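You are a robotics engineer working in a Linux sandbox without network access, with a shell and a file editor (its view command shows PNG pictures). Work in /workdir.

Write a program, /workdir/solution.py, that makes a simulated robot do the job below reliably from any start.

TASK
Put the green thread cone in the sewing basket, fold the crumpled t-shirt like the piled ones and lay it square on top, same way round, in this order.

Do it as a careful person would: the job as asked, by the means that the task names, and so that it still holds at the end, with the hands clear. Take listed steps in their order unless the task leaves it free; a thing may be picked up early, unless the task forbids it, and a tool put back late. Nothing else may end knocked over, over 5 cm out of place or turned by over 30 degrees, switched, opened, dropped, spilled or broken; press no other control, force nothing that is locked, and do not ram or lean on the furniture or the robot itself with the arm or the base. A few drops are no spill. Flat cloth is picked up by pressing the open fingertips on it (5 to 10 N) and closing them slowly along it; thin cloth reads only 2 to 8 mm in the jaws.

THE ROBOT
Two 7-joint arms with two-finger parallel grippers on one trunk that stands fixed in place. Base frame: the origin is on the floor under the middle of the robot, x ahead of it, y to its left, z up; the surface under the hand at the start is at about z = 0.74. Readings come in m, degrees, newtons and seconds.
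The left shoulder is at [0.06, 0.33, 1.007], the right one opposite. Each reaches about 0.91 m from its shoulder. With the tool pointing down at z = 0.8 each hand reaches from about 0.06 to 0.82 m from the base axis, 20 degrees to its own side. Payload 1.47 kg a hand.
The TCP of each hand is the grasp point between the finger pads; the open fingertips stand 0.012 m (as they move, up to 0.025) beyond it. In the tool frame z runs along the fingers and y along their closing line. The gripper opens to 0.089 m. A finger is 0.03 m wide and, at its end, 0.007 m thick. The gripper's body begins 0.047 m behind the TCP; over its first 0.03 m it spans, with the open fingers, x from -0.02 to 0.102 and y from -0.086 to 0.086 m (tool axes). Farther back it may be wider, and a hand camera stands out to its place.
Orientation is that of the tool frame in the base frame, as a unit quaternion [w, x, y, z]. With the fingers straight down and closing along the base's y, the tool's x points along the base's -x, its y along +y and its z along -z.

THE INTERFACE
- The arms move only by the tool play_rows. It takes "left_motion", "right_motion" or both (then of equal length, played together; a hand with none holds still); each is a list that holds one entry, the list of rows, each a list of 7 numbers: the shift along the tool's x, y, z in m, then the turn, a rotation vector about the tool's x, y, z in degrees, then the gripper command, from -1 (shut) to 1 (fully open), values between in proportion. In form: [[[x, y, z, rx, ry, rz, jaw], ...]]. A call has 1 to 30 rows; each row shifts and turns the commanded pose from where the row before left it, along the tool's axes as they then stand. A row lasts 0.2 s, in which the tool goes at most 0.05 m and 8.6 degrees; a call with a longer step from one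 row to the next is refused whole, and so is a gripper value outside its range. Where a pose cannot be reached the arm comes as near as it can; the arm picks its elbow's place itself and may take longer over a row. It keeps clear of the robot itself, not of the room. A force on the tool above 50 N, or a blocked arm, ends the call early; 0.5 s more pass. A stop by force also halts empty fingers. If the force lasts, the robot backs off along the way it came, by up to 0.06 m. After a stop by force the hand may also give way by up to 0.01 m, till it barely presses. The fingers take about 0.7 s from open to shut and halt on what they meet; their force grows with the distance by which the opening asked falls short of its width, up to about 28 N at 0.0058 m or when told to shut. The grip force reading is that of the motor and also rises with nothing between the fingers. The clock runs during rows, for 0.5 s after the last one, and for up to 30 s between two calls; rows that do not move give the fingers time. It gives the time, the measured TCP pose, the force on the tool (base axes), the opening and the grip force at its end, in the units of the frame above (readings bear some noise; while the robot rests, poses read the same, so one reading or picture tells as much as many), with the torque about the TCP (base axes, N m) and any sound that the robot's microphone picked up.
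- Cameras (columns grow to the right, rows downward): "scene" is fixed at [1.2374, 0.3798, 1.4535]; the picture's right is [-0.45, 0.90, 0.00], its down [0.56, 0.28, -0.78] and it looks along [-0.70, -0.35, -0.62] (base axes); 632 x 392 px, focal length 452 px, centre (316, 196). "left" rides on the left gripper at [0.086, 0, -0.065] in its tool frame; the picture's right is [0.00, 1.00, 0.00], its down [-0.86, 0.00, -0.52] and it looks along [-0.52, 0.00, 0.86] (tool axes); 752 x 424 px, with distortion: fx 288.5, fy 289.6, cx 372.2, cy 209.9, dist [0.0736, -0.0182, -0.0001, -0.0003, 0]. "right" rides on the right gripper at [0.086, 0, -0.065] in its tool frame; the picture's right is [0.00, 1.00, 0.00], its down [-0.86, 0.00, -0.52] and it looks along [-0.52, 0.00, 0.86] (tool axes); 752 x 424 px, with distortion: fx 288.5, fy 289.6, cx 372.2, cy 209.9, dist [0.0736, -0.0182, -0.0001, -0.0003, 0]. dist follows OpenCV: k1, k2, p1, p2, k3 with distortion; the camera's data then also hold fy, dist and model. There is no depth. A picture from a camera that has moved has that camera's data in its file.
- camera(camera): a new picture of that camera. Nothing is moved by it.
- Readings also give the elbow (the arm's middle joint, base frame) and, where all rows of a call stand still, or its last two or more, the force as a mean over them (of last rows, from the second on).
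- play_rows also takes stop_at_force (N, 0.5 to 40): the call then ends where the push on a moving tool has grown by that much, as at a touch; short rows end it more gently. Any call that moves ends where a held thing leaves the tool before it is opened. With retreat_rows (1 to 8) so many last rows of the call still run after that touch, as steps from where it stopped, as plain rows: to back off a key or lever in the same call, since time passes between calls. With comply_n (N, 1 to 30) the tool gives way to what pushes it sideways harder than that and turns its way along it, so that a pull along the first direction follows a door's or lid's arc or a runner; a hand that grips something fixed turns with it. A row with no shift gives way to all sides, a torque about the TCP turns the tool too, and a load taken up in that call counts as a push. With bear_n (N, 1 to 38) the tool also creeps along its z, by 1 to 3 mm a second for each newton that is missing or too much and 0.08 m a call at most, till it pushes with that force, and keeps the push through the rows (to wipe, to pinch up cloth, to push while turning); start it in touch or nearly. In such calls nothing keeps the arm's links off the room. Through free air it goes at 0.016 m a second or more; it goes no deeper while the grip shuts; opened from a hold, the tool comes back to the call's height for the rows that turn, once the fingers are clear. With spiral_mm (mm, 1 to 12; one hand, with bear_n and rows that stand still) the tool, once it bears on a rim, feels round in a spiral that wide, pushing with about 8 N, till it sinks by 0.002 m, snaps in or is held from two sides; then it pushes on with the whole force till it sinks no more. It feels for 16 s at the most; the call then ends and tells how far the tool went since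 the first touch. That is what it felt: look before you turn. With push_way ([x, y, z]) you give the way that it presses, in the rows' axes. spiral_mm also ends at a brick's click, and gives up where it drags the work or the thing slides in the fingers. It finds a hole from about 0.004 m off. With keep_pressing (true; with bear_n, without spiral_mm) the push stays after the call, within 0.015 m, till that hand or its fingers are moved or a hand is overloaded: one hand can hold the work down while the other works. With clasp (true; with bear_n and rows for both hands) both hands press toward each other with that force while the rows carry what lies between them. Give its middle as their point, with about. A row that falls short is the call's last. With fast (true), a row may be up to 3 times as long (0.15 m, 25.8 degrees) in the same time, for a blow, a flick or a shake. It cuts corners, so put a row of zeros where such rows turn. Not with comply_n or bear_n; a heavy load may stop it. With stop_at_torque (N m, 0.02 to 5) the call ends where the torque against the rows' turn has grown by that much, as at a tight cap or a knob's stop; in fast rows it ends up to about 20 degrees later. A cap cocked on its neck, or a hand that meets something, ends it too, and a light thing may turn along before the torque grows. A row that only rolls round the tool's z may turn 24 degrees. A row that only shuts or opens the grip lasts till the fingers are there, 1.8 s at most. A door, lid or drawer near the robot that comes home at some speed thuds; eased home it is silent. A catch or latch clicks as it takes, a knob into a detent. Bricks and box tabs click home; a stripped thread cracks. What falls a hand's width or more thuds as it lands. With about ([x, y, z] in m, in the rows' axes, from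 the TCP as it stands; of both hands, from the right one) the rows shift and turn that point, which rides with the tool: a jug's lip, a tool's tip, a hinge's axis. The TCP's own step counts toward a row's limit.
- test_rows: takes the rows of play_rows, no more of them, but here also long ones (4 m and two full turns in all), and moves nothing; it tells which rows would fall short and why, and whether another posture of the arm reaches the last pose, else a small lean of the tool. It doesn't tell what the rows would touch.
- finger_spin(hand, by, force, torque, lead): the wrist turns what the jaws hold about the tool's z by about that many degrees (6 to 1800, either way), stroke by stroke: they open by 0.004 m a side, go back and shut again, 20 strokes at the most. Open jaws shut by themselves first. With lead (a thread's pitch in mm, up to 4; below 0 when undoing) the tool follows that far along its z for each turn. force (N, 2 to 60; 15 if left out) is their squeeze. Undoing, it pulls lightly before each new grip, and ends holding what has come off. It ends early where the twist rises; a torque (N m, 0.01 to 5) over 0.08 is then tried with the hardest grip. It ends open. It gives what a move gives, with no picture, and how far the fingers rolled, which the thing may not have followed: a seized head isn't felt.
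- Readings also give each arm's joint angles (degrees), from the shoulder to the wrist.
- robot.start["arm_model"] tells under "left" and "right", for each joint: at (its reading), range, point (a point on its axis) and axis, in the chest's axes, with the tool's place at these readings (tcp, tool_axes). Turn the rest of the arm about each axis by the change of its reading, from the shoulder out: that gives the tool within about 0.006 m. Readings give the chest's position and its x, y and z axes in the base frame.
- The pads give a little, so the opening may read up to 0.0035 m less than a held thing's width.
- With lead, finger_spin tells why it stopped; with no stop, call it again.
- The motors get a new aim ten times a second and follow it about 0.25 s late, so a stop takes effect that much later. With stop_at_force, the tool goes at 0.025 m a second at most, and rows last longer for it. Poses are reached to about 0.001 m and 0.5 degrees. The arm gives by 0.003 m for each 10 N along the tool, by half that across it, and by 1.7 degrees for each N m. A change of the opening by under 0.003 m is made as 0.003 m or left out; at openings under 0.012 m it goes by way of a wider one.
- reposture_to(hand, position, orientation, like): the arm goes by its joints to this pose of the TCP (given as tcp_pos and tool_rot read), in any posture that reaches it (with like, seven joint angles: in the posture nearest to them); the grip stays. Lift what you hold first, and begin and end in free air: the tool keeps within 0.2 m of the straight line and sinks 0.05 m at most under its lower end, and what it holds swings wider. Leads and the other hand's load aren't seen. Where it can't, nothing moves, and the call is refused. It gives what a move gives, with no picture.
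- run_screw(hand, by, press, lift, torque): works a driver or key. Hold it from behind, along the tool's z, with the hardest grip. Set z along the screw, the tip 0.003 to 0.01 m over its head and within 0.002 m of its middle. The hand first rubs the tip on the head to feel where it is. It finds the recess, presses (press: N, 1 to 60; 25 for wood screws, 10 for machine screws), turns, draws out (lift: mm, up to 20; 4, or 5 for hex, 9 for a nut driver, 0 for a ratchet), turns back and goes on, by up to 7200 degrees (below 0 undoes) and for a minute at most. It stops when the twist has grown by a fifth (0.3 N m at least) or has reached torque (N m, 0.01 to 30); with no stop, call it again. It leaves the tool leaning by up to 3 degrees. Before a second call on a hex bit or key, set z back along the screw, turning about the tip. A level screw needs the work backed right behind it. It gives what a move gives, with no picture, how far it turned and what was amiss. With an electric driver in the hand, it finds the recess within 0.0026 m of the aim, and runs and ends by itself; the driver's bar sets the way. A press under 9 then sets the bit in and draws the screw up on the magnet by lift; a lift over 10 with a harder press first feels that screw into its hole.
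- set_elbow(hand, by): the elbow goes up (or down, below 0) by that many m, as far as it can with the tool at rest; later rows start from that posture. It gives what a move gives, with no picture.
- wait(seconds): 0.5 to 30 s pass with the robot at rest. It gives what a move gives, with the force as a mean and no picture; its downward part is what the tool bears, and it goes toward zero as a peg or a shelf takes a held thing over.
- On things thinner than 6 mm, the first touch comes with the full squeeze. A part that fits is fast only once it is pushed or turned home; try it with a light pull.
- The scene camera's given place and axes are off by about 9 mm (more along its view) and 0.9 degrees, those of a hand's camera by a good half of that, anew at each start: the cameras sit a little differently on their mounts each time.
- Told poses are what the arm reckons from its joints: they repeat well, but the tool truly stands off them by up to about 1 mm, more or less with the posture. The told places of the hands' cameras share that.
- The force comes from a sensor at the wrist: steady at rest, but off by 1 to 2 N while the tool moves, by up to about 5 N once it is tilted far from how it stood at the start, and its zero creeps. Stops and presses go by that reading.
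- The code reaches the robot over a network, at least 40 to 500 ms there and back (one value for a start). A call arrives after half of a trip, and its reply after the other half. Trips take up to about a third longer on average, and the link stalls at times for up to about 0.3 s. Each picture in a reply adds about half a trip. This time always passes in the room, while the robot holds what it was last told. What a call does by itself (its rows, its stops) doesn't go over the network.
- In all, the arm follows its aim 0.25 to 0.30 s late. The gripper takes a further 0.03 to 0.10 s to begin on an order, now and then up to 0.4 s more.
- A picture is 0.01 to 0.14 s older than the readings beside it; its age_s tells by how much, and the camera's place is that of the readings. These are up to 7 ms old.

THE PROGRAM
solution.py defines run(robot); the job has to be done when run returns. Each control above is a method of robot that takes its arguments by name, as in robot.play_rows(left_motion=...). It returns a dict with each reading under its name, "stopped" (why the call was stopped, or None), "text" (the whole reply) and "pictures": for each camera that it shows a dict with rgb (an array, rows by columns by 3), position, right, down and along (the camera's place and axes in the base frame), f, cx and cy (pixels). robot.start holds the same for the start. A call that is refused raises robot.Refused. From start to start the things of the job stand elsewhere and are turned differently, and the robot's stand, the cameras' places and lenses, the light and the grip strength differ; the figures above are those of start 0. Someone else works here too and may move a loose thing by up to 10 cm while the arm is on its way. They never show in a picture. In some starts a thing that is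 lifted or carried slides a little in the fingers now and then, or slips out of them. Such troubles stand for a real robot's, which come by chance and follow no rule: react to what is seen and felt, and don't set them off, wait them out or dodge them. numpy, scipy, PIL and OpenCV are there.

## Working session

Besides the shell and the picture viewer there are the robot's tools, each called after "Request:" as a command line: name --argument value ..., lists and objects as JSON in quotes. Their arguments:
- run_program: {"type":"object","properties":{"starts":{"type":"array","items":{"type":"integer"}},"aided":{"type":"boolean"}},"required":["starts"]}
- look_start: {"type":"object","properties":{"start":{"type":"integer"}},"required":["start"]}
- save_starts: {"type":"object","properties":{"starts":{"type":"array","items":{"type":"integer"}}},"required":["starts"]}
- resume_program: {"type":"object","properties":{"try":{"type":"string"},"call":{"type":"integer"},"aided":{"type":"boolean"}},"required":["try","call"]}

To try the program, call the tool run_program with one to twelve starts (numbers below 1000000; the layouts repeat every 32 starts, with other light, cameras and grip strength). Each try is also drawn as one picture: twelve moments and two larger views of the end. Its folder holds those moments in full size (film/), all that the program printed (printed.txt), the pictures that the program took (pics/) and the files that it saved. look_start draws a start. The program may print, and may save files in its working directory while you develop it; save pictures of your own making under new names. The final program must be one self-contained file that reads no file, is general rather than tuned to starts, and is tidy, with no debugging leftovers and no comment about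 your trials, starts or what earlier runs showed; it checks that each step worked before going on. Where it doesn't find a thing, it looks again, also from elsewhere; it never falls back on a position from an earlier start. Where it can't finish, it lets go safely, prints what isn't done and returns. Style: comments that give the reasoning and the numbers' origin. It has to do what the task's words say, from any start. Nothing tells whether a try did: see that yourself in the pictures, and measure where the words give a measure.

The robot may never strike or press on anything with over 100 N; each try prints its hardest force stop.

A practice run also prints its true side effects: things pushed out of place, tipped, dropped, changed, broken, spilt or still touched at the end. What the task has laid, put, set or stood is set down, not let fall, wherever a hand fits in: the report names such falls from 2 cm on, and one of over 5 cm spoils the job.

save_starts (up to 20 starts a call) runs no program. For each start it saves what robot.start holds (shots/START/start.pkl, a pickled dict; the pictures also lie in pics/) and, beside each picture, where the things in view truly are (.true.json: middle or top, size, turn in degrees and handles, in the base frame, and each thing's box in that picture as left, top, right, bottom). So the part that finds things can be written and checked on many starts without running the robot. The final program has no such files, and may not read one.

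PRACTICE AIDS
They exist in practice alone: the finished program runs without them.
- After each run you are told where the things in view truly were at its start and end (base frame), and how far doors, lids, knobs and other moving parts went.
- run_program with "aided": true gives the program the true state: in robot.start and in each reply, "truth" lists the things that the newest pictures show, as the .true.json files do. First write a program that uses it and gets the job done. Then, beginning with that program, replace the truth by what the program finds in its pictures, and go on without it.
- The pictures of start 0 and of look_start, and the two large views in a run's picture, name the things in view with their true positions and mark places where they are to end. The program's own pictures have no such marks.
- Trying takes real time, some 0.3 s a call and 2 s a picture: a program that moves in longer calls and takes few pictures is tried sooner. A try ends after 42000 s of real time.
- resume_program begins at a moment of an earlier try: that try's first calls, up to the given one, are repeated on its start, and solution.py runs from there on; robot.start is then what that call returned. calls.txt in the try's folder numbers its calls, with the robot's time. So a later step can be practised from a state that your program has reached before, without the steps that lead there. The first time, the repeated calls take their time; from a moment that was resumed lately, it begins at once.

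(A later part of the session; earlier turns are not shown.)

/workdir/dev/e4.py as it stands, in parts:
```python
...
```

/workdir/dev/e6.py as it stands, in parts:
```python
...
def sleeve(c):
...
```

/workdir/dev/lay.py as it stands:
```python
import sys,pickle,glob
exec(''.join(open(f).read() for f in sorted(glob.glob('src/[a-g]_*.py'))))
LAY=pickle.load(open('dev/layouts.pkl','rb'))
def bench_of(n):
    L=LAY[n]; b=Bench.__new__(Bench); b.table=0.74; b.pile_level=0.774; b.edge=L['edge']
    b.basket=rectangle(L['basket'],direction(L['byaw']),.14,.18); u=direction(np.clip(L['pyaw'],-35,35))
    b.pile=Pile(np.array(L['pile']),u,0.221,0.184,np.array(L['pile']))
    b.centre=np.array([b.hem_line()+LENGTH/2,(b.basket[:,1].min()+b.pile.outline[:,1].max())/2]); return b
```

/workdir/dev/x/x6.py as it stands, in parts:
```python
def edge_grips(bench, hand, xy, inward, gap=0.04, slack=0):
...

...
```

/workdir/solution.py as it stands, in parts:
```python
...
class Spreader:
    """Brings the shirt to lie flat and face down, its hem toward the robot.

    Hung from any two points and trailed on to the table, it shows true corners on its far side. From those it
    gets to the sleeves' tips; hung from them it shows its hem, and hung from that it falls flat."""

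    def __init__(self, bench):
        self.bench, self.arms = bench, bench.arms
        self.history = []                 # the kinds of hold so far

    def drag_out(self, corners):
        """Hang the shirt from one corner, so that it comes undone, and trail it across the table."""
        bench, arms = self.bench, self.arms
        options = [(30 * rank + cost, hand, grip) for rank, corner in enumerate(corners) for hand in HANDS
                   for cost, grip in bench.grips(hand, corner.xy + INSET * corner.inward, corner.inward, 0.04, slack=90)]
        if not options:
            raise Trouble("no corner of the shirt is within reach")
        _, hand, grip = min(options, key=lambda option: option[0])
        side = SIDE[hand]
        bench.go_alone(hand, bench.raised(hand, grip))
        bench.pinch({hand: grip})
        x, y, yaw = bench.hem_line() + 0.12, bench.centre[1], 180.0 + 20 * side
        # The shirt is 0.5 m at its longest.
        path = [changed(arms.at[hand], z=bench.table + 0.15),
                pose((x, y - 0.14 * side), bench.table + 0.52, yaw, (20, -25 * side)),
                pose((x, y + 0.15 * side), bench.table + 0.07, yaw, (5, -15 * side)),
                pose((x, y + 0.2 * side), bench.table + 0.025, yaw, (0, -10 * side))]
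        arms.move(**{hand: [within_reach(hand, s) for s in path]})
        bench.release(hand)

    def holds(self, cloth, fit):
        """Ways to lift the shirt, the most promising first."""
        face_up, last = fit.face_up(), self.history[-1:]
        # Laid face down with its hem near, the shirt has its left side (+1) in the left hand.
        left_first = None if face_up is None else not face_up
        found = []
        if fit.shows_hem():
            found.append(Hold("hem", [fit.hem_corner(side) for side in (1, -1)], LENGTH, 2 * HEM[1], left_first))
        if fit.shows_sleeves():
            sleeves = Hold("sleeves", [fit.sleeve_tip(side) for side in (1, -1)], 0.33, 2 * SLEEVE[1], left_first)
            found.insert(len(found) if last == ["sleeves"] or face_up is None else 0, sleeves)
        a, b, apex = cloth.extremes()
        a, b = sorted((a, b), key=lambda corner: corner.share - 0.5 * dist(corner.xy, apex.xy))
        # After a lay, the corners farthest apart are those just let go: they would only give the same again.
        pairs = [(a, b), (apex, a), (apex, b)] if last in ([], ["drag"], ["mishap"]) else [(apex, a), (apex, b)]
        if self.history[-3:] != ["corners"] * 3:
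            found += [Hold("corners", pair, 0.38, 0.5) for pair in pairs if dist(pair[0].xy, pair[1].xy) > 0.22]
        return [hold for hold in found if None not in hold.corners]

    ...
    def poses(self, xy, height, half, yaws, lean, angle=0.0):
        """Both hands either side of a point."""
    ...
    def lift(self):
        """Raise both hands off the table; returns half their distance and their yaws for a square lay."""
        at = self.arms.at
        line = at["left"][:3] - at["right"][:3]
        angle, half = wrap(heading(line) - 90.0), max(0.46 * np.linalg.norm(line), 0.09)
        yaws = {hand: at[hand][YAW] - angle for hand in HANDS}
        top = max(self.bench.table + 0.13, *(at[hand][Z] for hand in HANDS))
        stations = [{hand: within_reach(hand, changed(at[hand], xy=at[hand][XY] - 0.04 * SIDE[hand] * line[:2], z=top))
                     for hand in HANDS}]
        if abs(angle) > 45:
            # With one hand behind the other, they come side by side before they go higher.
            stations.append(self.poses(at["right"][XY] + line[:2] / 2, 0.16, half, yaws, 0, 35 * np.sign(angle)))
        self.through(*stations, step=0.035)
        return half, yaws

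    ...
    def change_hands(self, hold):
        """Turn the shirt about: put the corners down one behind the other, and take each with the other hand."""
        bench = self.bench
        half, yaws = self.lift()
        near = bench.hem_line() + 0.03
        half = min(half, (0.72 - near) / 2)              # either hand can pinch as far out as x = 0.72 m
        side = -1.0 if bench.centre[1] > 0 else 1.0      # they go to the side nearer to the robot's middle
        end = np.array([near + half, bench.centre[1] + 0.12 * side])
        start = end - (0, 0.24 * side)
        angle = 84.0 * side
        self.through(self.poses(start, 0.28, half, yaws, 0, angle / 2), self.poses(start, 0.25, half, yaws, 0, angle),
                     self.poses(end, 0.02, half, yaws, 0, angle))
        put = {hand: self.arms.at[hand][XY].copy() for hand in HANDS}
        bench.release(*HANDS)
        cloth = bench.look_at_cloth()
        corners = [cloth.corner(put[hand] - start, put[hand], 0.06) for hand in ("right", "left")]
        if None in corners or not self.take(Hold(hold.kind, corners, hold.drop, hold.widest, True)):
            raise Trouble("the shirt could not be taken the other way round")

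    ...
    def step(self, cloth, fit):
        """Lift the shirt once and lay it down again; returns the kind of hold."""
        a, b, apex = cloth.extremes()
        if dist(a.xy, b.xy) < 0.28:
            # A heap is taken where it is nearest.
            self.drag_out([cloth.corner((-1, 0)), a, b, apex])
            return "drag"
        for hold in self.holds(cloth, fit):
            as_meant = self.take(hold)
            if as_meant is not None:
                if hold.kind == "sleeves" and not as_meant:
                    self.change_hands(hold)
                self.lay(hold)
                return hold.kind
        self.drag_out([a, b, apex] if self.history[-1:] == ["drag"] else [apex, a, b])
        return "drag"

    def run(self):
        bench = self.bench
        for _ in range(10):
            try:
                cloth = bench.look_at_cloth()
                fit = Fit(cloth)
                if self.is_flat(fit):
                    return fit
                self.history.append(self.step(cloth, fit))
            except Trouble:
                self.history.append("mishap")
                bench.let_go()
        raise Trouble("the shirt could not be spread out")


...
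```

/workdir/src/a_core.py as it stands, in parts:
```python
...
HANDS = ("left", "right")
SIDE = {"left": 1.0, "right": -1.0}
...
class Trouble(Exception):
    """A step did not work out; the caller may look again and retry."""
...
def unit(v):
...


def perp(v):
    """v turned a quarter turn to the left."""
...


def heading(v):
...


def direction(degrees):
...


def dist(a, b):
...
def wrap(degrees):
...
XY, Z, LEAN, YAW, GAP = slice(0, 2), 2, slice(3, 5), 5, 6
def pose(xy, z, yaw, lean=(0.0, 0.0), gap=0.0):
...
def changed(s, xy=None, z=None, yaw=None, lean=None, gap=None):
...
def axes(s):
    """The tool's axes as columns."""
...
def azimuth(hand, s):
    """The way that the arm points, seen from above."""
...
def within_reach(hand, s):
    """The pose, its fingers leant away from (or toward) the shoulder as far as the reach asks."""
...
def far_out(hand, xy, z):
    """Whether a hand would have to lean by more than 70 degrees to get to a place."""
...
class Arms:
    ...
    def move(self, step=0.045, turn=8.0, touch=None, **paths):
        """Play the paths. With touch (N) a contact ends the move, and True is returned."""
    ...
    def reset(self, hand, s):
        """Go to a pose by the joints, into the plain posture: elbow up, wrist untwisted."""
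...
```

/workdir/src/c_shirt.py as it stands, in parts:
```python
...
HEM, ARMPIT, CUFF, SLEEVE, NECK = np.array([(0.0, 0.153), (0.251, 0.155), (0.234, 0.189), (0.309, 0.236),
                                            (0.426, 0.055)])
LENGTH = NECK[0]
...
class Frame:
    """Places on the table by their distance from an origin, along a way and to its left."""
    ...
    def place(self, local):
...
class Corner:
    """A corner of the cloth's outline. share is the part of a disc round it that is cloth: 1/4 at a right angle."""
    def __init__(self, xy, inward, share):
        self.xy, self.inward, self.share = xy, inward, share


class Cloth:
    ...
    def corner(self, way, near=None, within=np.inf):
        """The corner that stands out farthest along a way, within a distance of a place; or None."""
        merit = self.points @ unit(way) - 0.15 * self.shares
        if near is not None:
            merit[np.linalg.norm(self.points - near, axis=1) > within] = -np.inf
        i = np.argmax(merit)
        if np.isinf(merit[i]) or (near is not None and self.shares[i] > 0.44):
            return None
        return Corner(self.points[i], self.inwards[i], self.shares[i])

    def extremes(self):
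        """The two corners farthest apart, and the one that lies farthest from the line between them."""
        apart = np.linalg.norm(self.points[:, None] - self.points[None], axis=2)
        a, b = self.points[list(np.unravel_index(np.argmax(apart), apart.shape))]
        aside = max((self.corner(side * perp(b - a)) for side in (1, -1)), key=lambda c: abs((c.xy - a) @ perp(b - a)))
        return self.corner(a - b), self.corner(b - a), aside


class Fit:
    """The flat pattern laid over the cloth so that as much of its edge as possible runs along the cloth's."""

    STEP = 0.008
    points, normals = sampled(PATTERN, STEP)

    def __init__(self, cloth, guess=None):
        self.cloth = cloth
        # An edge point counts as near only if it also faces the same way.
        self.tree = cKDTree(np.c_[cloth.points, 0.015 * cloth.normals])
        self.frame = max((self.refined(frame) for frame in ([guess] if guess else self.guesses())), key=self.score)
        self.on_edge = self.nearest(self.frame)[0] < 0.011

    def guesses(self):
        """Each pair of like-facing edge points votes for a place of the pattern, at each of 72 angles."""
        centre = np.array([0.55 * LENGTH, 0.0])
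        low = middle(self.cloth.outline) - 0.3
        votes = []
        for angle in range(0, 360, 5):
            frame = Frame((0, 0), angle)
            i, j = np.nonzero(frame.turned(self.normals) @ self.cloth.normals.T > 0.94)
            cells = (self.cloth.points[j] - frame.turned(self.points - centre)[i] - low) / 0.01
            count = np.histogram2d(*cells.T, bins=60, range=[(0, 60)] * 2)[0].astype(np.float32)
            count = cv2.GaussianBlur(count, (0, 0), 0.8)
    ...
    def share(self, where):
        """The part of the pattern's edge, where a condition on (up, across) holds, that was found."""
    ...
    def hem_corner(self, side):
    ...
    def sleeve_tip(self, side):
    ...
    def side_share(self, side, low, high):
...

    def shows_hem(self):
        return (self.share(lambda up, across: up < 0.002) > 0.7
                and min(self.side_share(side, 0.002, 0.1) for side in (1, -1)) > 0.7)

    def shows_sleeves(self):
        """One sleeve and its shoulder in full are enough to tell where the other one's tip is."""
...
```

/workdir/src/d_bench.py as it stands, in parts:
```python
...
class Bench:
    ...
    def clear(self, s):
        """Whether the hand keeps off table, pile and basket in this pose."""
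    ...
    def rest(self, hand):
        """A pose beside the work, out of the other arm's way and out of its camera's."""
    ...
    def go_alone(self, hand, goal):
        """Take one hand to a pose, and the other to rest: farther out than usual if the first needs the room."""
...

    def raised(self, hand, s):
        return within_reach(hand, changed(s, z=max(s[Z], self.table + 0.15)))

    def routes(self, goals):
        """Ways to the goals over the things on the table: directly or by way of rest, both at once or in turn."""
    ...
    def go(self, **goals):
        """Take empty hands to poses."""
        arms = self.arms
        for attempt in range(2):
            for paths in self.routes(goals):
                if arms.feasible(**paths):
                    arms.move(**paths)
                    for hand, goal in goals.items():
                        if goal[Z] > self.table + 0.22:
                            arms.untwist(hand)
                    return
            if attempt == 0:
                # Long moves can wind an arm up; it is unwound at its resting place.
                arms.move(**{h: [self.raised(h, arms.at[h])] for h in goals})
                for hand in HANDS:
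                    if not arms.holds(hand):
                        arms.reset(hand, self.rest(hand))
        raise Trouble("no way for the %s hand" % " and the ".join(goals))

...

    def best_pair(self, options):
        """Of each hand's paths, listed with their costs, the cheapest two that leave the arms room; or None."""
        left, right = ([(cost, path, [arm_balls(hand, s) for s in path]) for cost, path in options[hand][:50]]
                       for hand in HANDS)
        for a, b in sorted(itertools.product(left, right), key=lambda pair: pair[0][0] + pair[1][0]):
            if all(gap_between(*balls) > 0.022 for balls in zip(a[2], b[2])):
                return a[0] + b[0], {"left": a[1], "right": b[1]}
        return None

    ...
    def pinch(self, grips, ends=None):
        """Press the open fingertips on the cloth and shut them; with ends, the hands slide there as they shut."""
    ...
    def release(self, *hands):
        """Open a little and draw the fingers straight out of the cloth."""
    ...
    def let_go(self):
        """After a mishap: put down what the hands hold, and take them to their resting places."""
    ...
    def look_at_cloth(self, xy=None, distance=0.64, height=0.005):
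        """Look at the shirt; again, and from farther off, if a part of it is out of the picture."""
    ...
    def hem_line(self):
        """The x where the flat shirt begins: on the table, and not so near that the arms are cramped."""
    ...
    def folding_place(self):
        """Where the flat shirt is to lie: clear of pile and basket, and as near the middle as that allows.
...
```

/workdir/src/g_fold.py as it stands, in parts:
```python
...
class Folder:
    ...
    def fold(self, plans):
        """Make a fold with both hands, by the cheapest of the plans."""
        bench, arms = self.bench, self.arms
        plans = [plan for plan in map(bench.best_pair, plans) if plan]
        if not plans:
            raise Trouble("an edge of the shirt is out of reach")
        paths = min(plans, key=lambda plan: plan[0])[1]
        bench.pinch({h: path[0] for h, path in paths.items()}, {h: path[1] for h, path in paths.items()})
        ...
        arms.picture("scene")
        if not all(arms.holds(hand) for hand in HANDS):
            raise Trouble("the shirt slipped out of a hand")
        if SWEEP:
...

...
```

View /workdir/dev/v.png

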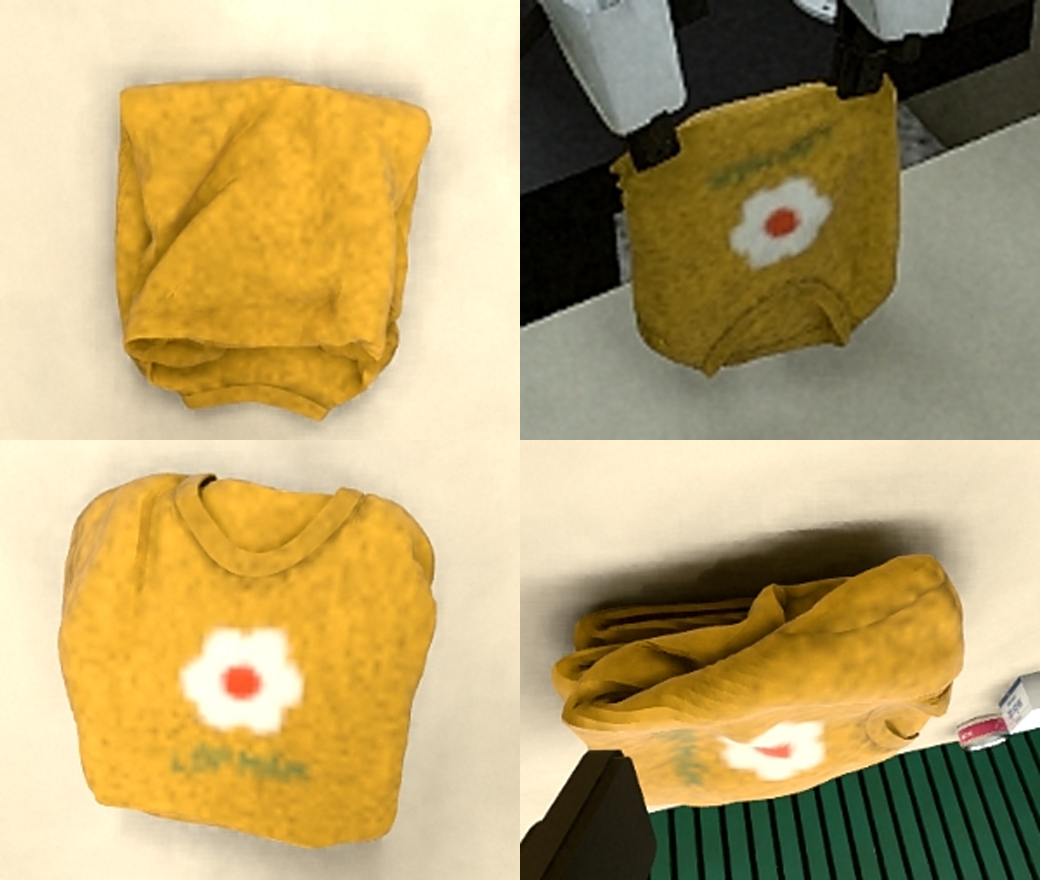

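```bash
cd /workdir && cp -r src dev/src_012 && python3 - <<'E'
import re
def sub(f,a,b):
    s=open(f).read(); assert s.count(a)==1,(f,a,s.count(a)); open(f,'w').write(s.replace(a,b))
sub('src/c_shirt.py','''        return self.corner(a - b), self.corner(b - a), aside
''','''        return self.corner(a - b), self.corner(b - a), aside

    def corner_at(self, i):
        return Corner(self.points[i], self.inwards[i], self.shares[i])

    def sharpest(self):
        """Corners on all sides, the sharpest first: a heap's sharp corners are true ones, its round ones folds."""
        return sorted((self.corner(direction(angle)) for angle in range(0, 360, 45)), key=lambda corner: corner.share)

    def sleeves(self):
        """Likely tips of sleeves, the surest first. An armpit makes a notch, with the sleeve on its short side."""
        points, count = self.points, len(self.points)
        hull = np.sort(cv2.convexHull(points.astype(np.float32), returnPoints=False)[:, 0])
        found = []
        for first, last in zip(hull, np.r_[hull[1:], hull[0] + count]):
            bay = points[np.arange(first, last + 1) % count]
            depths = (bay - bay[0]) @ perp(unit(bay[-1] - bay[0]))
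            notch = bay[np.argmax(depths)]
            end, onward = min((first, -1), (last, 1), key=lambda e: dist(points[e[0] % count], notch))
            if depths.max() > 0.02 and dist(points[end % count], notch) < 0.13:
                # The corner beside the notch may be the cuff's lower one; the tip is sharper and up to 0.11 m on.
                near = (end + onward * np.arange(-3, 28)) % count
                tip = near[np.argmin(self.shares[near] + 0.0008 * np.arange(len(near)))]
                found.append((depths.max(), notch, self.corner_at(tip)))
        return [(notch, tip) for _, notch, tip in sorted(found, key=lambda sleeve: -sleeve[0])]
''')
sub('src/c_shirt.py','''        return Corner(self.points[i], self.inwards[i], self.shares[i])

    def extremes''','''        return self.corner_at(i)

    def extremes''')
sub('src/c_shirt.py','''    def shows_hem(self):
        return (self.share(lambda up, across: up < 0.002) > 0.7
''','''    def shows_hem(self):
        """Folded front to back, the shirt has a straight end of the same width, but no sleeves stand out."""
        return (self.share(lambda up, across: up < 0.002) > 0.7 and np.ptp(self.cloth.points @ self.frame.left) > 0.36
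''')
sub('src/d_bench.py','''        arms = self.arms
        for attempt in range(2):
            for paths in self.routes(goals):''','''        arms = self.arms
        if "left" in goals and arms.reading["left_joint angles"][0] > 40 and azimuth("left", goals["left"]) > -20:
            # Drawn straight back from across the table, the left arm would put its elbow out, where a wall may be.
            arms.move(left=[self.raised("left", arms.at["left"], 0.2)])
            arms.reset("left", self.rest("left"))
        for attempt in range(2):
            for paths in self.routes(goals):''')
sub('src/d_bench.py','''    def raised(self, hand, s):
        return within_reach(hand, changed(s, z=max(s[Z], self.table + 0.15)))''','''    def raised(self, hand, s, height=0.15):
        return within_reach(hand, changed(s, z=max(s[Z], self.table + height)))''')
sub('src/d_bench.py','''    def best_pair(self, options):''','''    def edge_grips(self, hand, xy, inward, gap, slack):
        """Grips on an edge, as cost and [open pose, shut pose].

        The inner finger stays where it presses, and the outer one sweeps the edge up to it."""
        found = []
        for cost, grip in self.grips(hand, xy, inward, gap, slack=slack):
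            closing = axes(grip)[:2, 1]
            opened = changed(grip, xy=grip[XY] - closing * np.sign(closing @ inward) * (gap / 2 - 0.002))
            if self.clear(opened):
                found.append((cost, [opened, changed(grip, gap=0.0)]))
        return found

    def pair(self, xy, height, half, yaws, lean, angle=0.0):
        """Poses for both hands, either side of a place. Close together, they lean apart to make room."""
        across = direction(angle + 90)
        found = {}
        for hand in HANDS:
            out = SIDE[hand] * across
            s = within_reach(hand, pose(xy + half * out, self.table + height, yaws[hand] + angle,
                                        lean * direction(angle) - (10 if half < 0.13 else 3) * out))
            plain = 180.0 + azimuth(hand, s)
            s[YAW] = np.clip(s[YAW], plain - 140, plain + 140)
            while not self.clear(s):
                s[Z] += 0.005
            found[hand] = s
        return found

    def through(self, *stations, **options):
        """Move both hands through pairs of poses."""
        return self.arms.move(**{hand: [poses[hand] for poses in stations] for hand in HANDS}, **options)

    def best_pair(self, options):''')
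E
cat > src/f_spread.py <<'E'


# ------------------------------------------------------- spreading the shirt

# For each kind of hold: how far the shirt hangs under the hands, and how far apart they can get at most.
HANG = {"corners": (0.37, 0.5), "sleeves": (0.33, 2 * SLEEVE[1]), "hem": (LENGTH, 2 * HEM[1])}


class Hold:
    """Two corners to lift the shirt by."""

    def __init__(self, kind, corners, left_first=None, sleeve=None):
        self.kind, self.corners = kind, corners
        self.left_first = left_first      # whether the first corner is meant for the left hand; None: either
        self.sleeve = sleeve              # the corner that is taken to be a sleeve's tip


class Spreader:
    """Brings the shirt to lie flat and face down, its hem toward the robot.

    Hung from any two points and trailed on to the table, it shows true corners on its free side. From those it
    gets to the sleeves' tips; hung from them it shows its hem, and hung from that it falls flat."""

    def __init__(self, bench):
        self.bench, self.arms = bench, bench.arms
        self.history = []                 # the kinds of hold so far
        self.sleeve = None                # where a sleeve's tip was last let go

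    def drag_out(self, corners, level=None):
        """Hang the shirt from one corner, so that it comes undone, and trail it across the table."""
        bench, arms = self.bench, self.arms
        options = [(30 * rank + cost, hand, grip) for rank, corner in enumerate(corners) for hand in HANDS
                   for cost, grip in bench.grips(hand, corner.held, corner.inward, 0.04, level, slack=90)]
        if not options:
            raise Trouble("no corner of the shirt is within reach")
        _, hand, grip = min(options, key=lambda option: option[0])
        side = SIDE[hand]
        bench.go_alone(hand, bench.raised(hand, grip))
        bench.pinch({hand: grip})
        x, y, yaw = bench.hem_line() + 0.12, bench.centre[1], 180.0 + 20 * side
        # The shirt is 0.5 m at its longest.
        path = [changed(arms.at[hand], z=arms.at[hand][Z] + 0.15),
                pose((x, y - 0.14 * side), bench.table + 0.52, yaw, (20, -25 * side)),
                pose((x, y + 0.15 * side), bench.table + 0.07, yaw, (5, -15 * side)),
                pose((x, y + 0.2 * side), bench.table + 0.025, yaw, (0, -10 * side))]
        arms.move(**{hand: [within_reach(hand, s) for s in path]})
        bench.release(hand)
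        self.sleeve = None

    def corner_pairs(self, cloth):
        """Holds for a shirt whose shape is not yet to be made out: they work toward the sleeves' tips."""
        a, b, apex = cloth.extremes()
        a, b = sorted((a, b), key=lambda corner: corner.share - 0.5 * dist(corner.xy, apex.xy))
        if self.history[-1:] != ["corners"]:
            return [Hold("corners", pair) for pair in ((a, b), (apex, a), (apex, b))]
        # Now a and b are the corners just let go. Together they would only give the same again,
        # and a notch in the taut edge between them is no armpit.
        tips = [tip for notch, tip in cloth.sleeves() if abs((notch - a.xy) @ perp(unit(b.xy - a.xy))) > 0.055]
        known = [end for end in (a, b) if self.sleeve is not None and dist(end.xy, self.sleeve) < 0.08]
        known += [tip for tip in tips if min(dist(tip.xy, end.xy) for end in (a, b)) < 0.04]
        found = [Hold("corners", (tip, end), sleeve=tip) for tip in tips if tip not in known
                 for end in known + sorted((a, b), key=lambda end: -dist(end.xy, tip.xy))]
        found += [Hold("corners", (end, apex), sleeve=end) for end in known]
        return found + [Hold("corners", (apex, end)) for end in (a, b)]

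    def holds(self, cloth, fit):
        """Ways to lift the shirt, the most promising first."""
        face_up = fit.face_up()
        # Laid face down with its hem near, the shirt has its left side (+1) in the left hand.
        left_first = None if face_up is None else not face_up
        found = []
        # A pinch keeps its bend when the cloth turns over under it, so the hem is only taken where it lies near.
        if fit.shows_hem() and abs(fit.frame.angle) < 60:
            found.append(Hold("hem", [fit.hem_corner(side) for side in (1, -1)], True))
        if fit.shows_sleeves():
            sleeves = Hold("sleeves", [fit.sleeve_tip(side) for side in (1, -1)], left_first)
            found.insert(0 if face_up or self.history[-1:] == ["hem"] else len(found), sleeves)
        if self.history[-3:] != ["corners"] * 3:
            found += [hold for hold in self.corner_pairs(cloth) if dist(*(c.xy for c in hold.corners)) > 0.22]
        return [hold for hold in found if None not in hold.corners]

    def grips_for(self, kind, left, right):
        bench, line = self.bench, unit(left.xy - right.xy)
        if line[1] < -0.25:               # the arms would cross
            return None
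        options = {}
        for hand, corner in (("left", left), ("right", right)):
            if kind == "hem":
                # Closing along the hem wraps the side seam, and so holds both front and back.
                grips = bench.grips(hand, corner.xy - 0.014 * SIDE[hand] * line - 0.002 * perp(line), line, 0.045, slack=30)
            else:
                grips = bench.grips(hand, corner.held, corner.inward, 0.04, slack=90)
            # The hands will turn with the line between them till that lies square to the robot.
            options[hand] = sorted(((cost + 0.4 * max(0.0, abs(s[YAW] - wrap(heading(line) - 90.0) - 180.0) - 60),
                                     [s, bench.raised(hand, s)]) for cost, s in grips),
                                   key=lambda option: option[0])
        return bench.best_pair(options)

    def take(self, hold):
        """Pinch both corners. Returns whether the first is in the left hand; None if they are out of reach."""
        options = []
        for first in (True, False):
            pair = self.grips_for(hold.kind, *(hold.corners if first else hold.corners[::-1]))
            if pair:
                options.append((hold.left_first not in (None, first), *pair, first))
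        if not options:
            return None
        _, _, paths, first = min(options, key=lambda option: option[:2])
        self.bench.pinch({hand: path[0] for hand, path in paths.items()})
        return first

    def lift(self):
        """Raise both hands off the table; returns half their distance and their yaws for a square lay."""
        bench, at = self.bench, self.arms.at
        line = at["left"][:3] - at["right"][:3]
        angle, half = wrap(heading(line) - 90.0), max(0.46 * np.linalg.norm(line), 0.09)
        yaws = {hand: at[hand][YAW] - angle for hand in HANDS}
        top = max(bench.table + 0.13, *(at[hand][Z] for hand in HANDS))
        stations = [{hand: within_reach(hand, changed(at[hand], xy=at[hand][XY] - 0.04 * SIDE[hand] * line[:2], z=top))
                     for hand in HANDS}]
        if abs(angle) > 45:
            # With one hand behind the other, they come side by side before they go higher.
            stations.append(bench.pair(at["right"][XY] + line[:2] / 2, 0.16, half, yaws, 0, 35 * np.sign(angle)))
        bench.through(*stations, step=0.035)
        return half, yaws

    def lay(self, kind):
        """Hang the shirt between the hands, draw it taut, and trail it on to the table.

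        Held by the hem it is trailed toward the robot, else away from it: either way the hem comes to lie near."""
        bench, arms, (drop, widest) = self.bench, self.arms, HANG[kind]
        half, yaws = self.lift()
        if kind == "hem":
            frame, first, last, lean = bench.folding_place(), drop + 0.04, 0.012, 15
            while any(far_out(h, frame.place((first, SIDE[h] * half)), bench.table + drop + 0.02) for h in HANDS):
                first -= 0.01
        else:
            frame, first, last, lean = Frame((bench.hem_line(), bench.centre[1]), 0.0), 0.01, drop + 0.025, 0

        def stage(share, height):
            return bench.pair(frame.place((first + share * (last - first), 0)), height, half, yaws, lean, frame.angle)

        high = stage(0.0, drop + 0.025)
        bench.through(stage(0.3, drop), high)
        # Slack cloth pulls with under 1 N; taut, the force rises at once.
        bench.through({h: changed(s, xy=frame.place((first, SIDE[h] * max(widest / 2, half)))) for h, s in high.items()},
                      step=0.005, touch=2.5)
        if not all(arms.holds(hand) for hand in HANDS):
            raise Trouble("the shirt slipped out of a hand")
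        half = dist(arms.at["left"][XY], arms.at["right"][XY]) / 2 - 0.004
        bench.through(stage(0.45, 0.55 * drop), stage(0.9, 0.045), stage(1.0, 0.016), step=0.035)
        bench.release(*HANDS)

    def change_hands(self):
        """Turn the shirt about: put the corners down one behind the other, and take each with the other hand."""
        bench = self.bench
        half, yaws = self.lift()
        near = bench.hem_line() + 0.03
        half = min(half, (0.72 - near) / 2)              # either hand can pinch as far out as x = 0.72 m
        side = -1.0 if bench.centre[1] > 0 else 1.0      # they go to the side nearer to the robot's middle
        end = np.array([near + half, bench.centre[1] + 0.12 * side])
        start = end - (0, 0.24 * side)
        angle = 84.0 * side
        bench.through(bench.pair(start, 0.28, half, yaws, 0, angle / 2), bench.pair(start, 0.25, half, yaws, 0, angle),
                      bench.pair(end, 0.02, half, yaws, 0, angle))
        put = {hand: self.arms.at[hand][XY].copy() for hand in HANDS}
        bench.release(*HANDS)
        cloth = bench.look_at_cloth()
        corners = [cloth.corner(put[hand] - start, put[hand], 0.06) for hand in ("right", "left")]
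        if None in corners or self.take(Hold("sleeves", corners, True)) is None:
            raise Trouble("the shirt could not be taken the other way round")

    def is_flat(self, fit):
        """Face down, both sides straight, at its full length and with both sleeves out."""
        local = fit.frame.local(fit.cloth.points)
        tips = [fit.sleeve_tip(side) for side in (1, -1)]
        # A sleeve's true tip is sharp; where it is tucked under, the outline is round or the corner lies too low.
        sleeves_out = all(tip and tip.share < 0.41 and abs(fit.frame.local(tip.xy)[1]) > 0.175
                          and fit.frame.local(tip.xy)[0] > local[:, 0].max() - 0.15 for tip in tips)
        return (fit.face_up() is False and abs(fit.frame.angle) < 35 and np.ptp(local[:, 0]) > LENGTH - 0.035
                and min(fit.side_share(side, 0.04, 0.2) for side in (1, -1)) > 0.7 and sleeves_out)

    def step(self, cloth, fit):
        """Lift the shirt once and lay it down again; returns the kind of hold."""
        a, b, apex = cloth.extremes()
        if dist(a.xy, b.xy) < 0.28:
            self.drag_out(cloth.sharpest())
            return "drag"
        for hold in self.holds(cloth, fit):
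            left_first = self.take(hold)
            if left_first is not None:
                if hold.kind == "sleeves" and hold.left_first not in (None, left_first):
                    self.change_hands()
                self.lay(hold.kind)
                self.sleeve = hold.sleeve and self.arms.at["left" if left_first else "right"][XY]
                return hold.kind
        self.drag_out([tip for _, tip in cloth.sleeves()[:1]] + cloth.sharpest())
        return "drag"

    def run(self):
        bench = self.bench
        for _ in range(20):
            try:
                cloth = bench.look_at_cloth()
                fit = Fit(cloth)
                if self.is_flat(fit):
                    return fit
                self.history.append(self.step(cloth, fit))
            except Trouble:
                self.history.append("mishap")
                bench.let_go()
        raise Trouble("the shirt could not be spread out")
E
python3 - <<'E'
def sub(f,a,b):
    s=open(f).read(); assert s.count(a)==1,(f,a,s.count(a)); open(f,'w').write(s.replace(a,b))
sub('/workdir/src/c_shirt.py','''        self.xy, self.inward, self.share = xy, inward, share
''','''        self.xy, self.inward, self.share = xy, inward, share
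        self.held = xy + 0.014 * inward       # half a finger's width in: the middle of a pinch on it
''')
E
grep -n "TROUBLE\|pinch\|PAIR" runs/012_start0/log.txt | tail -n 6 | cut -c1-220; grep -n "TROUBLE\|pinch\|PAIR" runs/012_start16/log.txt | tail -n 6 | cut -c1-220; grep -h "play pinch" runs/012_start{1,3,21}/log.txt | tail -n 42 | grep -o "w0.00[0-9]*" | tr '\n' ' '; python3 dev/e4.py
```

```text
162:173 play pinch:795 t=299.2 r=67 l[0.639 0.076 0.768] F[ 1.1 -0.7  3.5] w0.0040 j[29 45 -7 85  6 50 20] r[ 0.641 -0.186  0.767] F[0.  0.9 3. ] w0.0040 j[ 8 39  6 96 -6 45 17]
174:   PAIR [2, 102] (49, [([-20.0, -4.0, 192.0], [3.0, 6.0, 192.0]), ([10.0, -1.0, 177.0], [11.0, 24.0, 177.0])])
175:   PAIR [0, 80] None
176:184 play pinch:788 t=323.9 r=5 l[0.658 0.202 0.806] F[-1.5  0.9 26. ] w0.0404 j[ 8 56  4 58  3 84 21] r[0.397 0.136 0.79 ] F[ 0.1 -0.3  0.5] w0.0400 j[ 48  31   9 107 -22  39  76]
181:187 play pinch:795 t=329.2 r=16 l[0.659 0.184 0.78 ] F[1.1 0.5 0.2] w0.0000 j[ 9 59  4 57  4 83 22] r[0.397 0.118 0.784] F[-0.3 -0.1  0.5] w0.0027 j[ 47  29   9 112 -22  36  75]
182:   TROUBLE a hand missed the cloth pinch fold fold_side
134:145 play pinch:795 t=242.0 r=62 l[0.651 0.132 0.767] F[-0.2 -3.   2.2] w0.0043 j[11 44  9 88 -8 49 24] r[ 0.658 -0.142  0.767] F[-0.3  2.4  2.7] w0.0041 j[ 27  45 -13  87  12  50   9]
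145:   PAIR [71, 107] (20, [([0.0, -0.0, 178.0], [4.0, 23.0, 178.0]), ([10.0, -0.0, 178.0], [11.0, 25.0, 178.0])])
146:   PAIR [22, 64] (51, [([10.0, -3.0, 163.0], [11.0, 22.0, 163.0]), ([20.0, -1.0, 178.0], [21.0, 24.0, 178.0])])
147:155 play pinch:788 t=263.1 r=11 l[0.602 0.208 0.785] F[-0.1 -0.4 -0.7] w0.0397 j[ 22  30 -10 108   8  42   5] r[0.343 0.16  0.79 ] F[-0.4 -0.1  0.2] w0.0405 j[ 60  29   3 109 -17  38  78]
149:157 play pinch:795 t=266.1 r=23 l[0.604 0.19  0.768] F[-0.5  1.2  4.4] w0.0035 j[ 23  33  -9 107   8  40   7] r[0.342 0.142 0.77 ] F[-1.   0.7  1.8] w0.0000 j[ 59  29   2 114 -18  34  78]
150:   TROUBLE a hand missed the cloth pinch fold fold_side
w0.0025 w0.0025 w0.0040 w0.0027 w0.0040 w0.0032 w0.0035 w0.0035 w0.0027 w0.0040 w0.0025 w0.0035 w0.0025 w0.0032 w0.0032 w0.0020 w0.0027 w0.0015 w0.0045 w0.0027 w0.0032 w0.0035 w0.0032 w0.0036 w0.0040 w0.0040 w0.0028 w0.0024 w0.0040 w0.0028 w0.0028 w0.0032 w0.0036 w0.0044 w0.0028 w0.0024 w0.0064 w0.0044 0 edge 0.34 y0 -0.05 gap 0.55 pile [ 0.73 -0.45] -21 basket [0.62 0.32] place [ 0.37 -0.  ]  -5 far 0.51 0.53 0.54
1 edge 0.19 y0 -0.00 gap 0.60 pile [ 0.47 -0.43]  22 basket [0.51 0.41] place [ 0.34 -0.  ]   0 far 0.55 0.55 0.55
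2 edge 0.36 y0  0.11 gap 0.58 pile [ 0.6 -0.3] -17 basket [0.7  0.49] place [0.4 0. ]   5 far 0.49 0.51 0.52
3 edge 0.29 y0  0.01 gap 0.58 pile [ 0.67 -0.4 ] -10 basket [0.5 0.4] place [ 0.34 -0.  ]   0 far 0.55 0.55 0.55
4 edge 0.19 y0 -0.09 gap 0.60 pile [ 0.56 -0.48]  -2 basket [0.38 0.29] place [0.34 0.  ]   0 far 0.55 0.55 0.55
5 edge 0.25 y0 -0.05 gap 0.58 pile [ 0.53 -0.43]   0 basket [0.45 0.34] place [0.34 0.  ]   0 far 0.55 0.55 0.55
6 edge 0.23 y0 -0.05 gap 0.56 pile [ 0.57 -0.43]   3 basket [0.42 0.34] place [ 0.34 -0.  ]   0 far 0.55 0.55 0.55
7 edge 0.20 y0  0.07 gap 0.58 pile [ 0.46 -0.33]  13 basket [0.41 0.45] place [0.34 0.  ]   0 far 0.55 0.55 0.55
8 edge 0.26 y0  0.13 gap 0.58 pile [ 0.55 -0.29]  22 basket [0.53 0.51] place [ 0.34 -0.  ]  15 far 0.51 0.52 0.54
9 edge 0.19 y0  0.01 gap 0.60 pile [ 0.37 -0.43]  35 basket [0.46 0.39] place [0.34 0.  ]   0 far 0.55 0.55 0.55
10 edge 0.25 y0  0.06 gap 0.58 pile [ 0.6  -0.36] -16 basket [0.59 0.44] place [ 0.34 -0.  ]   0 far 0.55 0.55 0.55
11 edge 0.21 y0  0.10 gap 0.55 pile [ 0.45 -0.3 ] -22 basket [0.47 0.49] place [ 0.34 -0.  ]   0 far 0.55 0.55 0.55
12 edge 0.19 y0 -0.10 gap 0.57 pile [ 0.4 -0.5]  11 basket [0.47 0.28] place [ 0.34 -0.  ]   0 far 0.55 0.55 0.55
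13 edge 0.19 y0 -0.01 gap 0.54 pile [ 0.55 -0.4 ] -22 basket [0.53 0.37] place [0.34 0.  ]   0 far 0.55 0.55 0.55
14 edge 0.40 y0 -0.09 gap 0.61 pile [ 0.6  -0.48]   0 basket [0.67 0.3 ] place [0.43 0.  ]  -5 far 0.45 0.47 0.48
15 edge 0.20 y0 -0.01 gap 0.57 pile [ 0.45 -0.43]  35 basket [0.36 0.36] place [0.34 0.  ]   0 far 0.55 0.55 0.55
16 edge 0.19 y0 -0.01 gap 0.58 pile [ 0.33 -0.4 ]  -2 basket [0.37 0.37] place [ 0.34 -0.  ]   0 far 0.55 0.55 0.55
17 edge 0.20 y0  0.05 gap 0.61 pile [ 0.55 -0.36]  -6 basket [0.44 0.45] place [ 0.34 -0.  ]   0 far 0.55 0.55 0.55
18 edge 0.32 y0 -0.13 gap 0.56 pile [ 0.57 -0.52]  10 basket [0.7  0.24] place [0.38 0.  ] -15 far 0.47 0.48 0.50
19 edge 0.23 y0 -0.15 gap 0.59 pile [ 0.55 -0.54]  -3 basket [0.52 0.23] place [ 0.34 -0.02] -10 far 0.52 0.53 0.55
20 edge 0.28 y0 -0.11 gap 0.59 pile [ 0.49 -0.5 ]   3 basket [0.58 0.27] place [ 0.34 -0.01] -10 far 0.52 0.54 0.55
21 edge 0.39 y0 -0.11 gap 0.64 pile [ 0.66 -0.53]  -6 basket [0.59 0.29] place [ 0.42 -0.  ]  -5 far 0.46 0.48 0.49
22 edge 0.29 y0 -0.18 gap 0.55 pile [ 0.67 -0.59] -26 basket [0.53 0.21] place [ 0.34 -0.07]  -5 far 0.53 0.54 0.55
23 edge 0.20 y0  0.08 gap 0.58 pile [ 0.54 -0.3 ]  -1 basket [0.5  0.48] place [0.34 0.01]   5 far 0.54 0.55 0.55
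24 edge 0.38 y0 -0.08 gap 0.48 pile [ 0.7  -0.45] -29 basket [0.62 0.27] place [0.43 0.  ] -10 far 0.44 0.45 0.47
25 edge 0.16 y0 -0.10 gap 0.58 pile [ 0.48 -0.49]  -8 basket [0.35 0.29] place [0.34 0.  ]   0 far 0.55 0.55 0.55
26 edge 0.39 y0  0.21 gap 0.53 pile [ 0.66 -0.17]  11 basket [0.62 0.58] place [0.46 0.07]  20 far 0.34 0.36 0.37
27 edge 0.24 y0  0.18 gap 0.60 pile [ 0.54 -0.22]   3 basket [0.45 0.55] place [0.34 0.04]  15 far 0.49 0.51 0.52
28 edge 0.24 y0 -0.04 gap 0.59 pile [ 0.52 -0.47]  30 basket [0.57 0.34] place [0.34 0.  ]   0 far 0.55 0.55 0.55
29 edge 0.29 y0  0.17 gap 0.63 pile [ 0.64 -0.25] -11 basket [0.63 0.57] place [0.35 0.02]  15 far 0.48 0.50 0.52
30 edge 0.29 y0  0.15 gap 0.63 pile [ 0.55 -0.29]  23 basket [0.6  0.54] place [0.35 0.  ]  15 far 0.50 0.52 0.53
31 edge 0.28 y0  0.13 gap 0.61 pile [ 0.64 -0.27]   5 basket [0.6  0.54] place [ 0.34 -0.01]  15 far 0.51 0.53 0.54
```

```bash
cd /workdir && sed -n '170,184p' runs/012_start0/log.txt | cut -c1-250; python3 - <<'E'
import pickle
for f in ('012_start0/182_run','012_start16/153_run'):
    p=pickle.load(open('runs/%s.pkl'%f,'rb')); print(p[3]['basket'].round(3).tolist(),[t for t in p[1] if 'basket' in t['name']])
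E
H=130 W=190 python3 dev/mp.py 2 1.7 runs/012_start0/182_run.pkl runs/012_start16/153_run.pkl
```

```text
180 play go_alone:712 t=317.3 r=3 l[0.421 0.314 1.067] F[0.8 0.1 0.6] w0.0888 j[ 46 -29 -34 122 -16  83  43] r[ 0.481 -0.073  1.289] F[-0.3 -0.1  0.5] w0.0884 j[ 32  -1   5  70 -11  92  35]
181 repo untwist:288 t=319.2 r=2 l[0.42  0.314 1.064] F[0.7 0.2 0.2] w0.0888 j[  2 -23   0 124   0  80  28]
182 came run:1281 right [([[0.385, -0.141, 0.755], [0.401, 0.135, 0.763], [0.676, 0.203, 0.753], [0.633, -0.218, 0.741]], [0.744, -0.036, 0.742], 0.83)]
   FIT score 0.85 hem 0 sleeves 0 area 0.122 angle -3 face_up False [ 0.355 -0.006]
   PAIR [2, 102] (49, [([-20.0, -4.0, 192.0], [3.0, 6.0, 192.0]), ([10.0, -1.0, 177.0], [11.0, 24.0, 177.0])])
   PAIR [0, 80] None
184 play pinch:788 t=323.9 r=5 l[0.658 0.202 0.806] F[-1.5  0.9 26. ] w0.0404 j[ 8 56  4 58  3 84 21] r[0.397 0.136 0.79 ] F[ 0.1 -0.3  0.5] w0.0400 j[ 48  31   9 107 -22  39  76]
185 play press:782 t=325.1 r=9 l[0.659 0.202 0.803] F[ 0.9  0.4 -0.4] w0.0396 j[ 8 56  3 58  3 84 22] r[0.397 0.136 0.784] F[-0.3 -0.2  0.5] w0.0400 j[ 48  32   9 108 -22  38  76] 
   !! stopped in row 1 (left hand): the force on the tool changed by as much as was asked; the commanded pose now lies on the row's line, as far along as the tool got
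186 play press:782 t=327.5 r=17 l[0.656 0.201 0.78 ] F[1.5 0.4 1. ] w0.0396 j[ 7 57  4 60  4 81 20] 
   !! stopped in row 1 (left hand): the force on the tool changed by as much as was asked; the commanded pose now lies on the row's line, as far along as the tool got
187 play pinch:795 t=329.2 r=16 l[0.659 0.184 0.78 ] F[1.1 0.5 0.2] w0.0000 j[ 9 59  4 57  4 83 22] r[0.397 0.118 0.784] F[-0.3 -0.1  0.5] w0.0027 j[ 47  29   9 112 -22  36  75]
   TROUBLE a hand missed the cloth pinch fold fold_side
188 play let_go:821 t=331.5 r=22 l[0.657 0.184 0.914] F[ 1.1  0.7 -0.2] w0.0300 j[ 8 47  4 55  4 92 23]
189 repo let_go:822 t=334.5 r=30 l[0.42  0.314 1.065] F[0.9 0.4 0.4] w0.0300 j[  3 -23  -1 123   0  80  28]
[[0.517, 0.28], [0.687, 0.22], [0.734, 0.352], [0.564, 0.412]] [{'name': 'tee basket', 'top': [0.621, 0.317, 0.744], 'size': [0.132, 0.172], 'yaw': -110.0}, {'name': 'sewing basket', 'centre': [0.621, 0.317, 0.765], 'size': [0.14, 0.18, 0.05], 'yaw': -110.0, 'tilt': 0, 'foot_top_z': [0.74, 0.79]}]
[[0.276, 0.321], [0.448, 0.279], [0.481, 0.411], [0.309, 0.454]] [{'name': 'tee basket', 'top': [0.374, 0.369, 0.744], 'size': [0.132, 0.172], 'yaw': -104.0}, {'name': 'sewing basket', 'centre': [0.374, 0.369, 0.765], 'size': [0.14, 0.18, 0.05], 'yaw': -104.0, 'tilt': 0, 'foot_top_z': [0.74, 0.79]}]
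```

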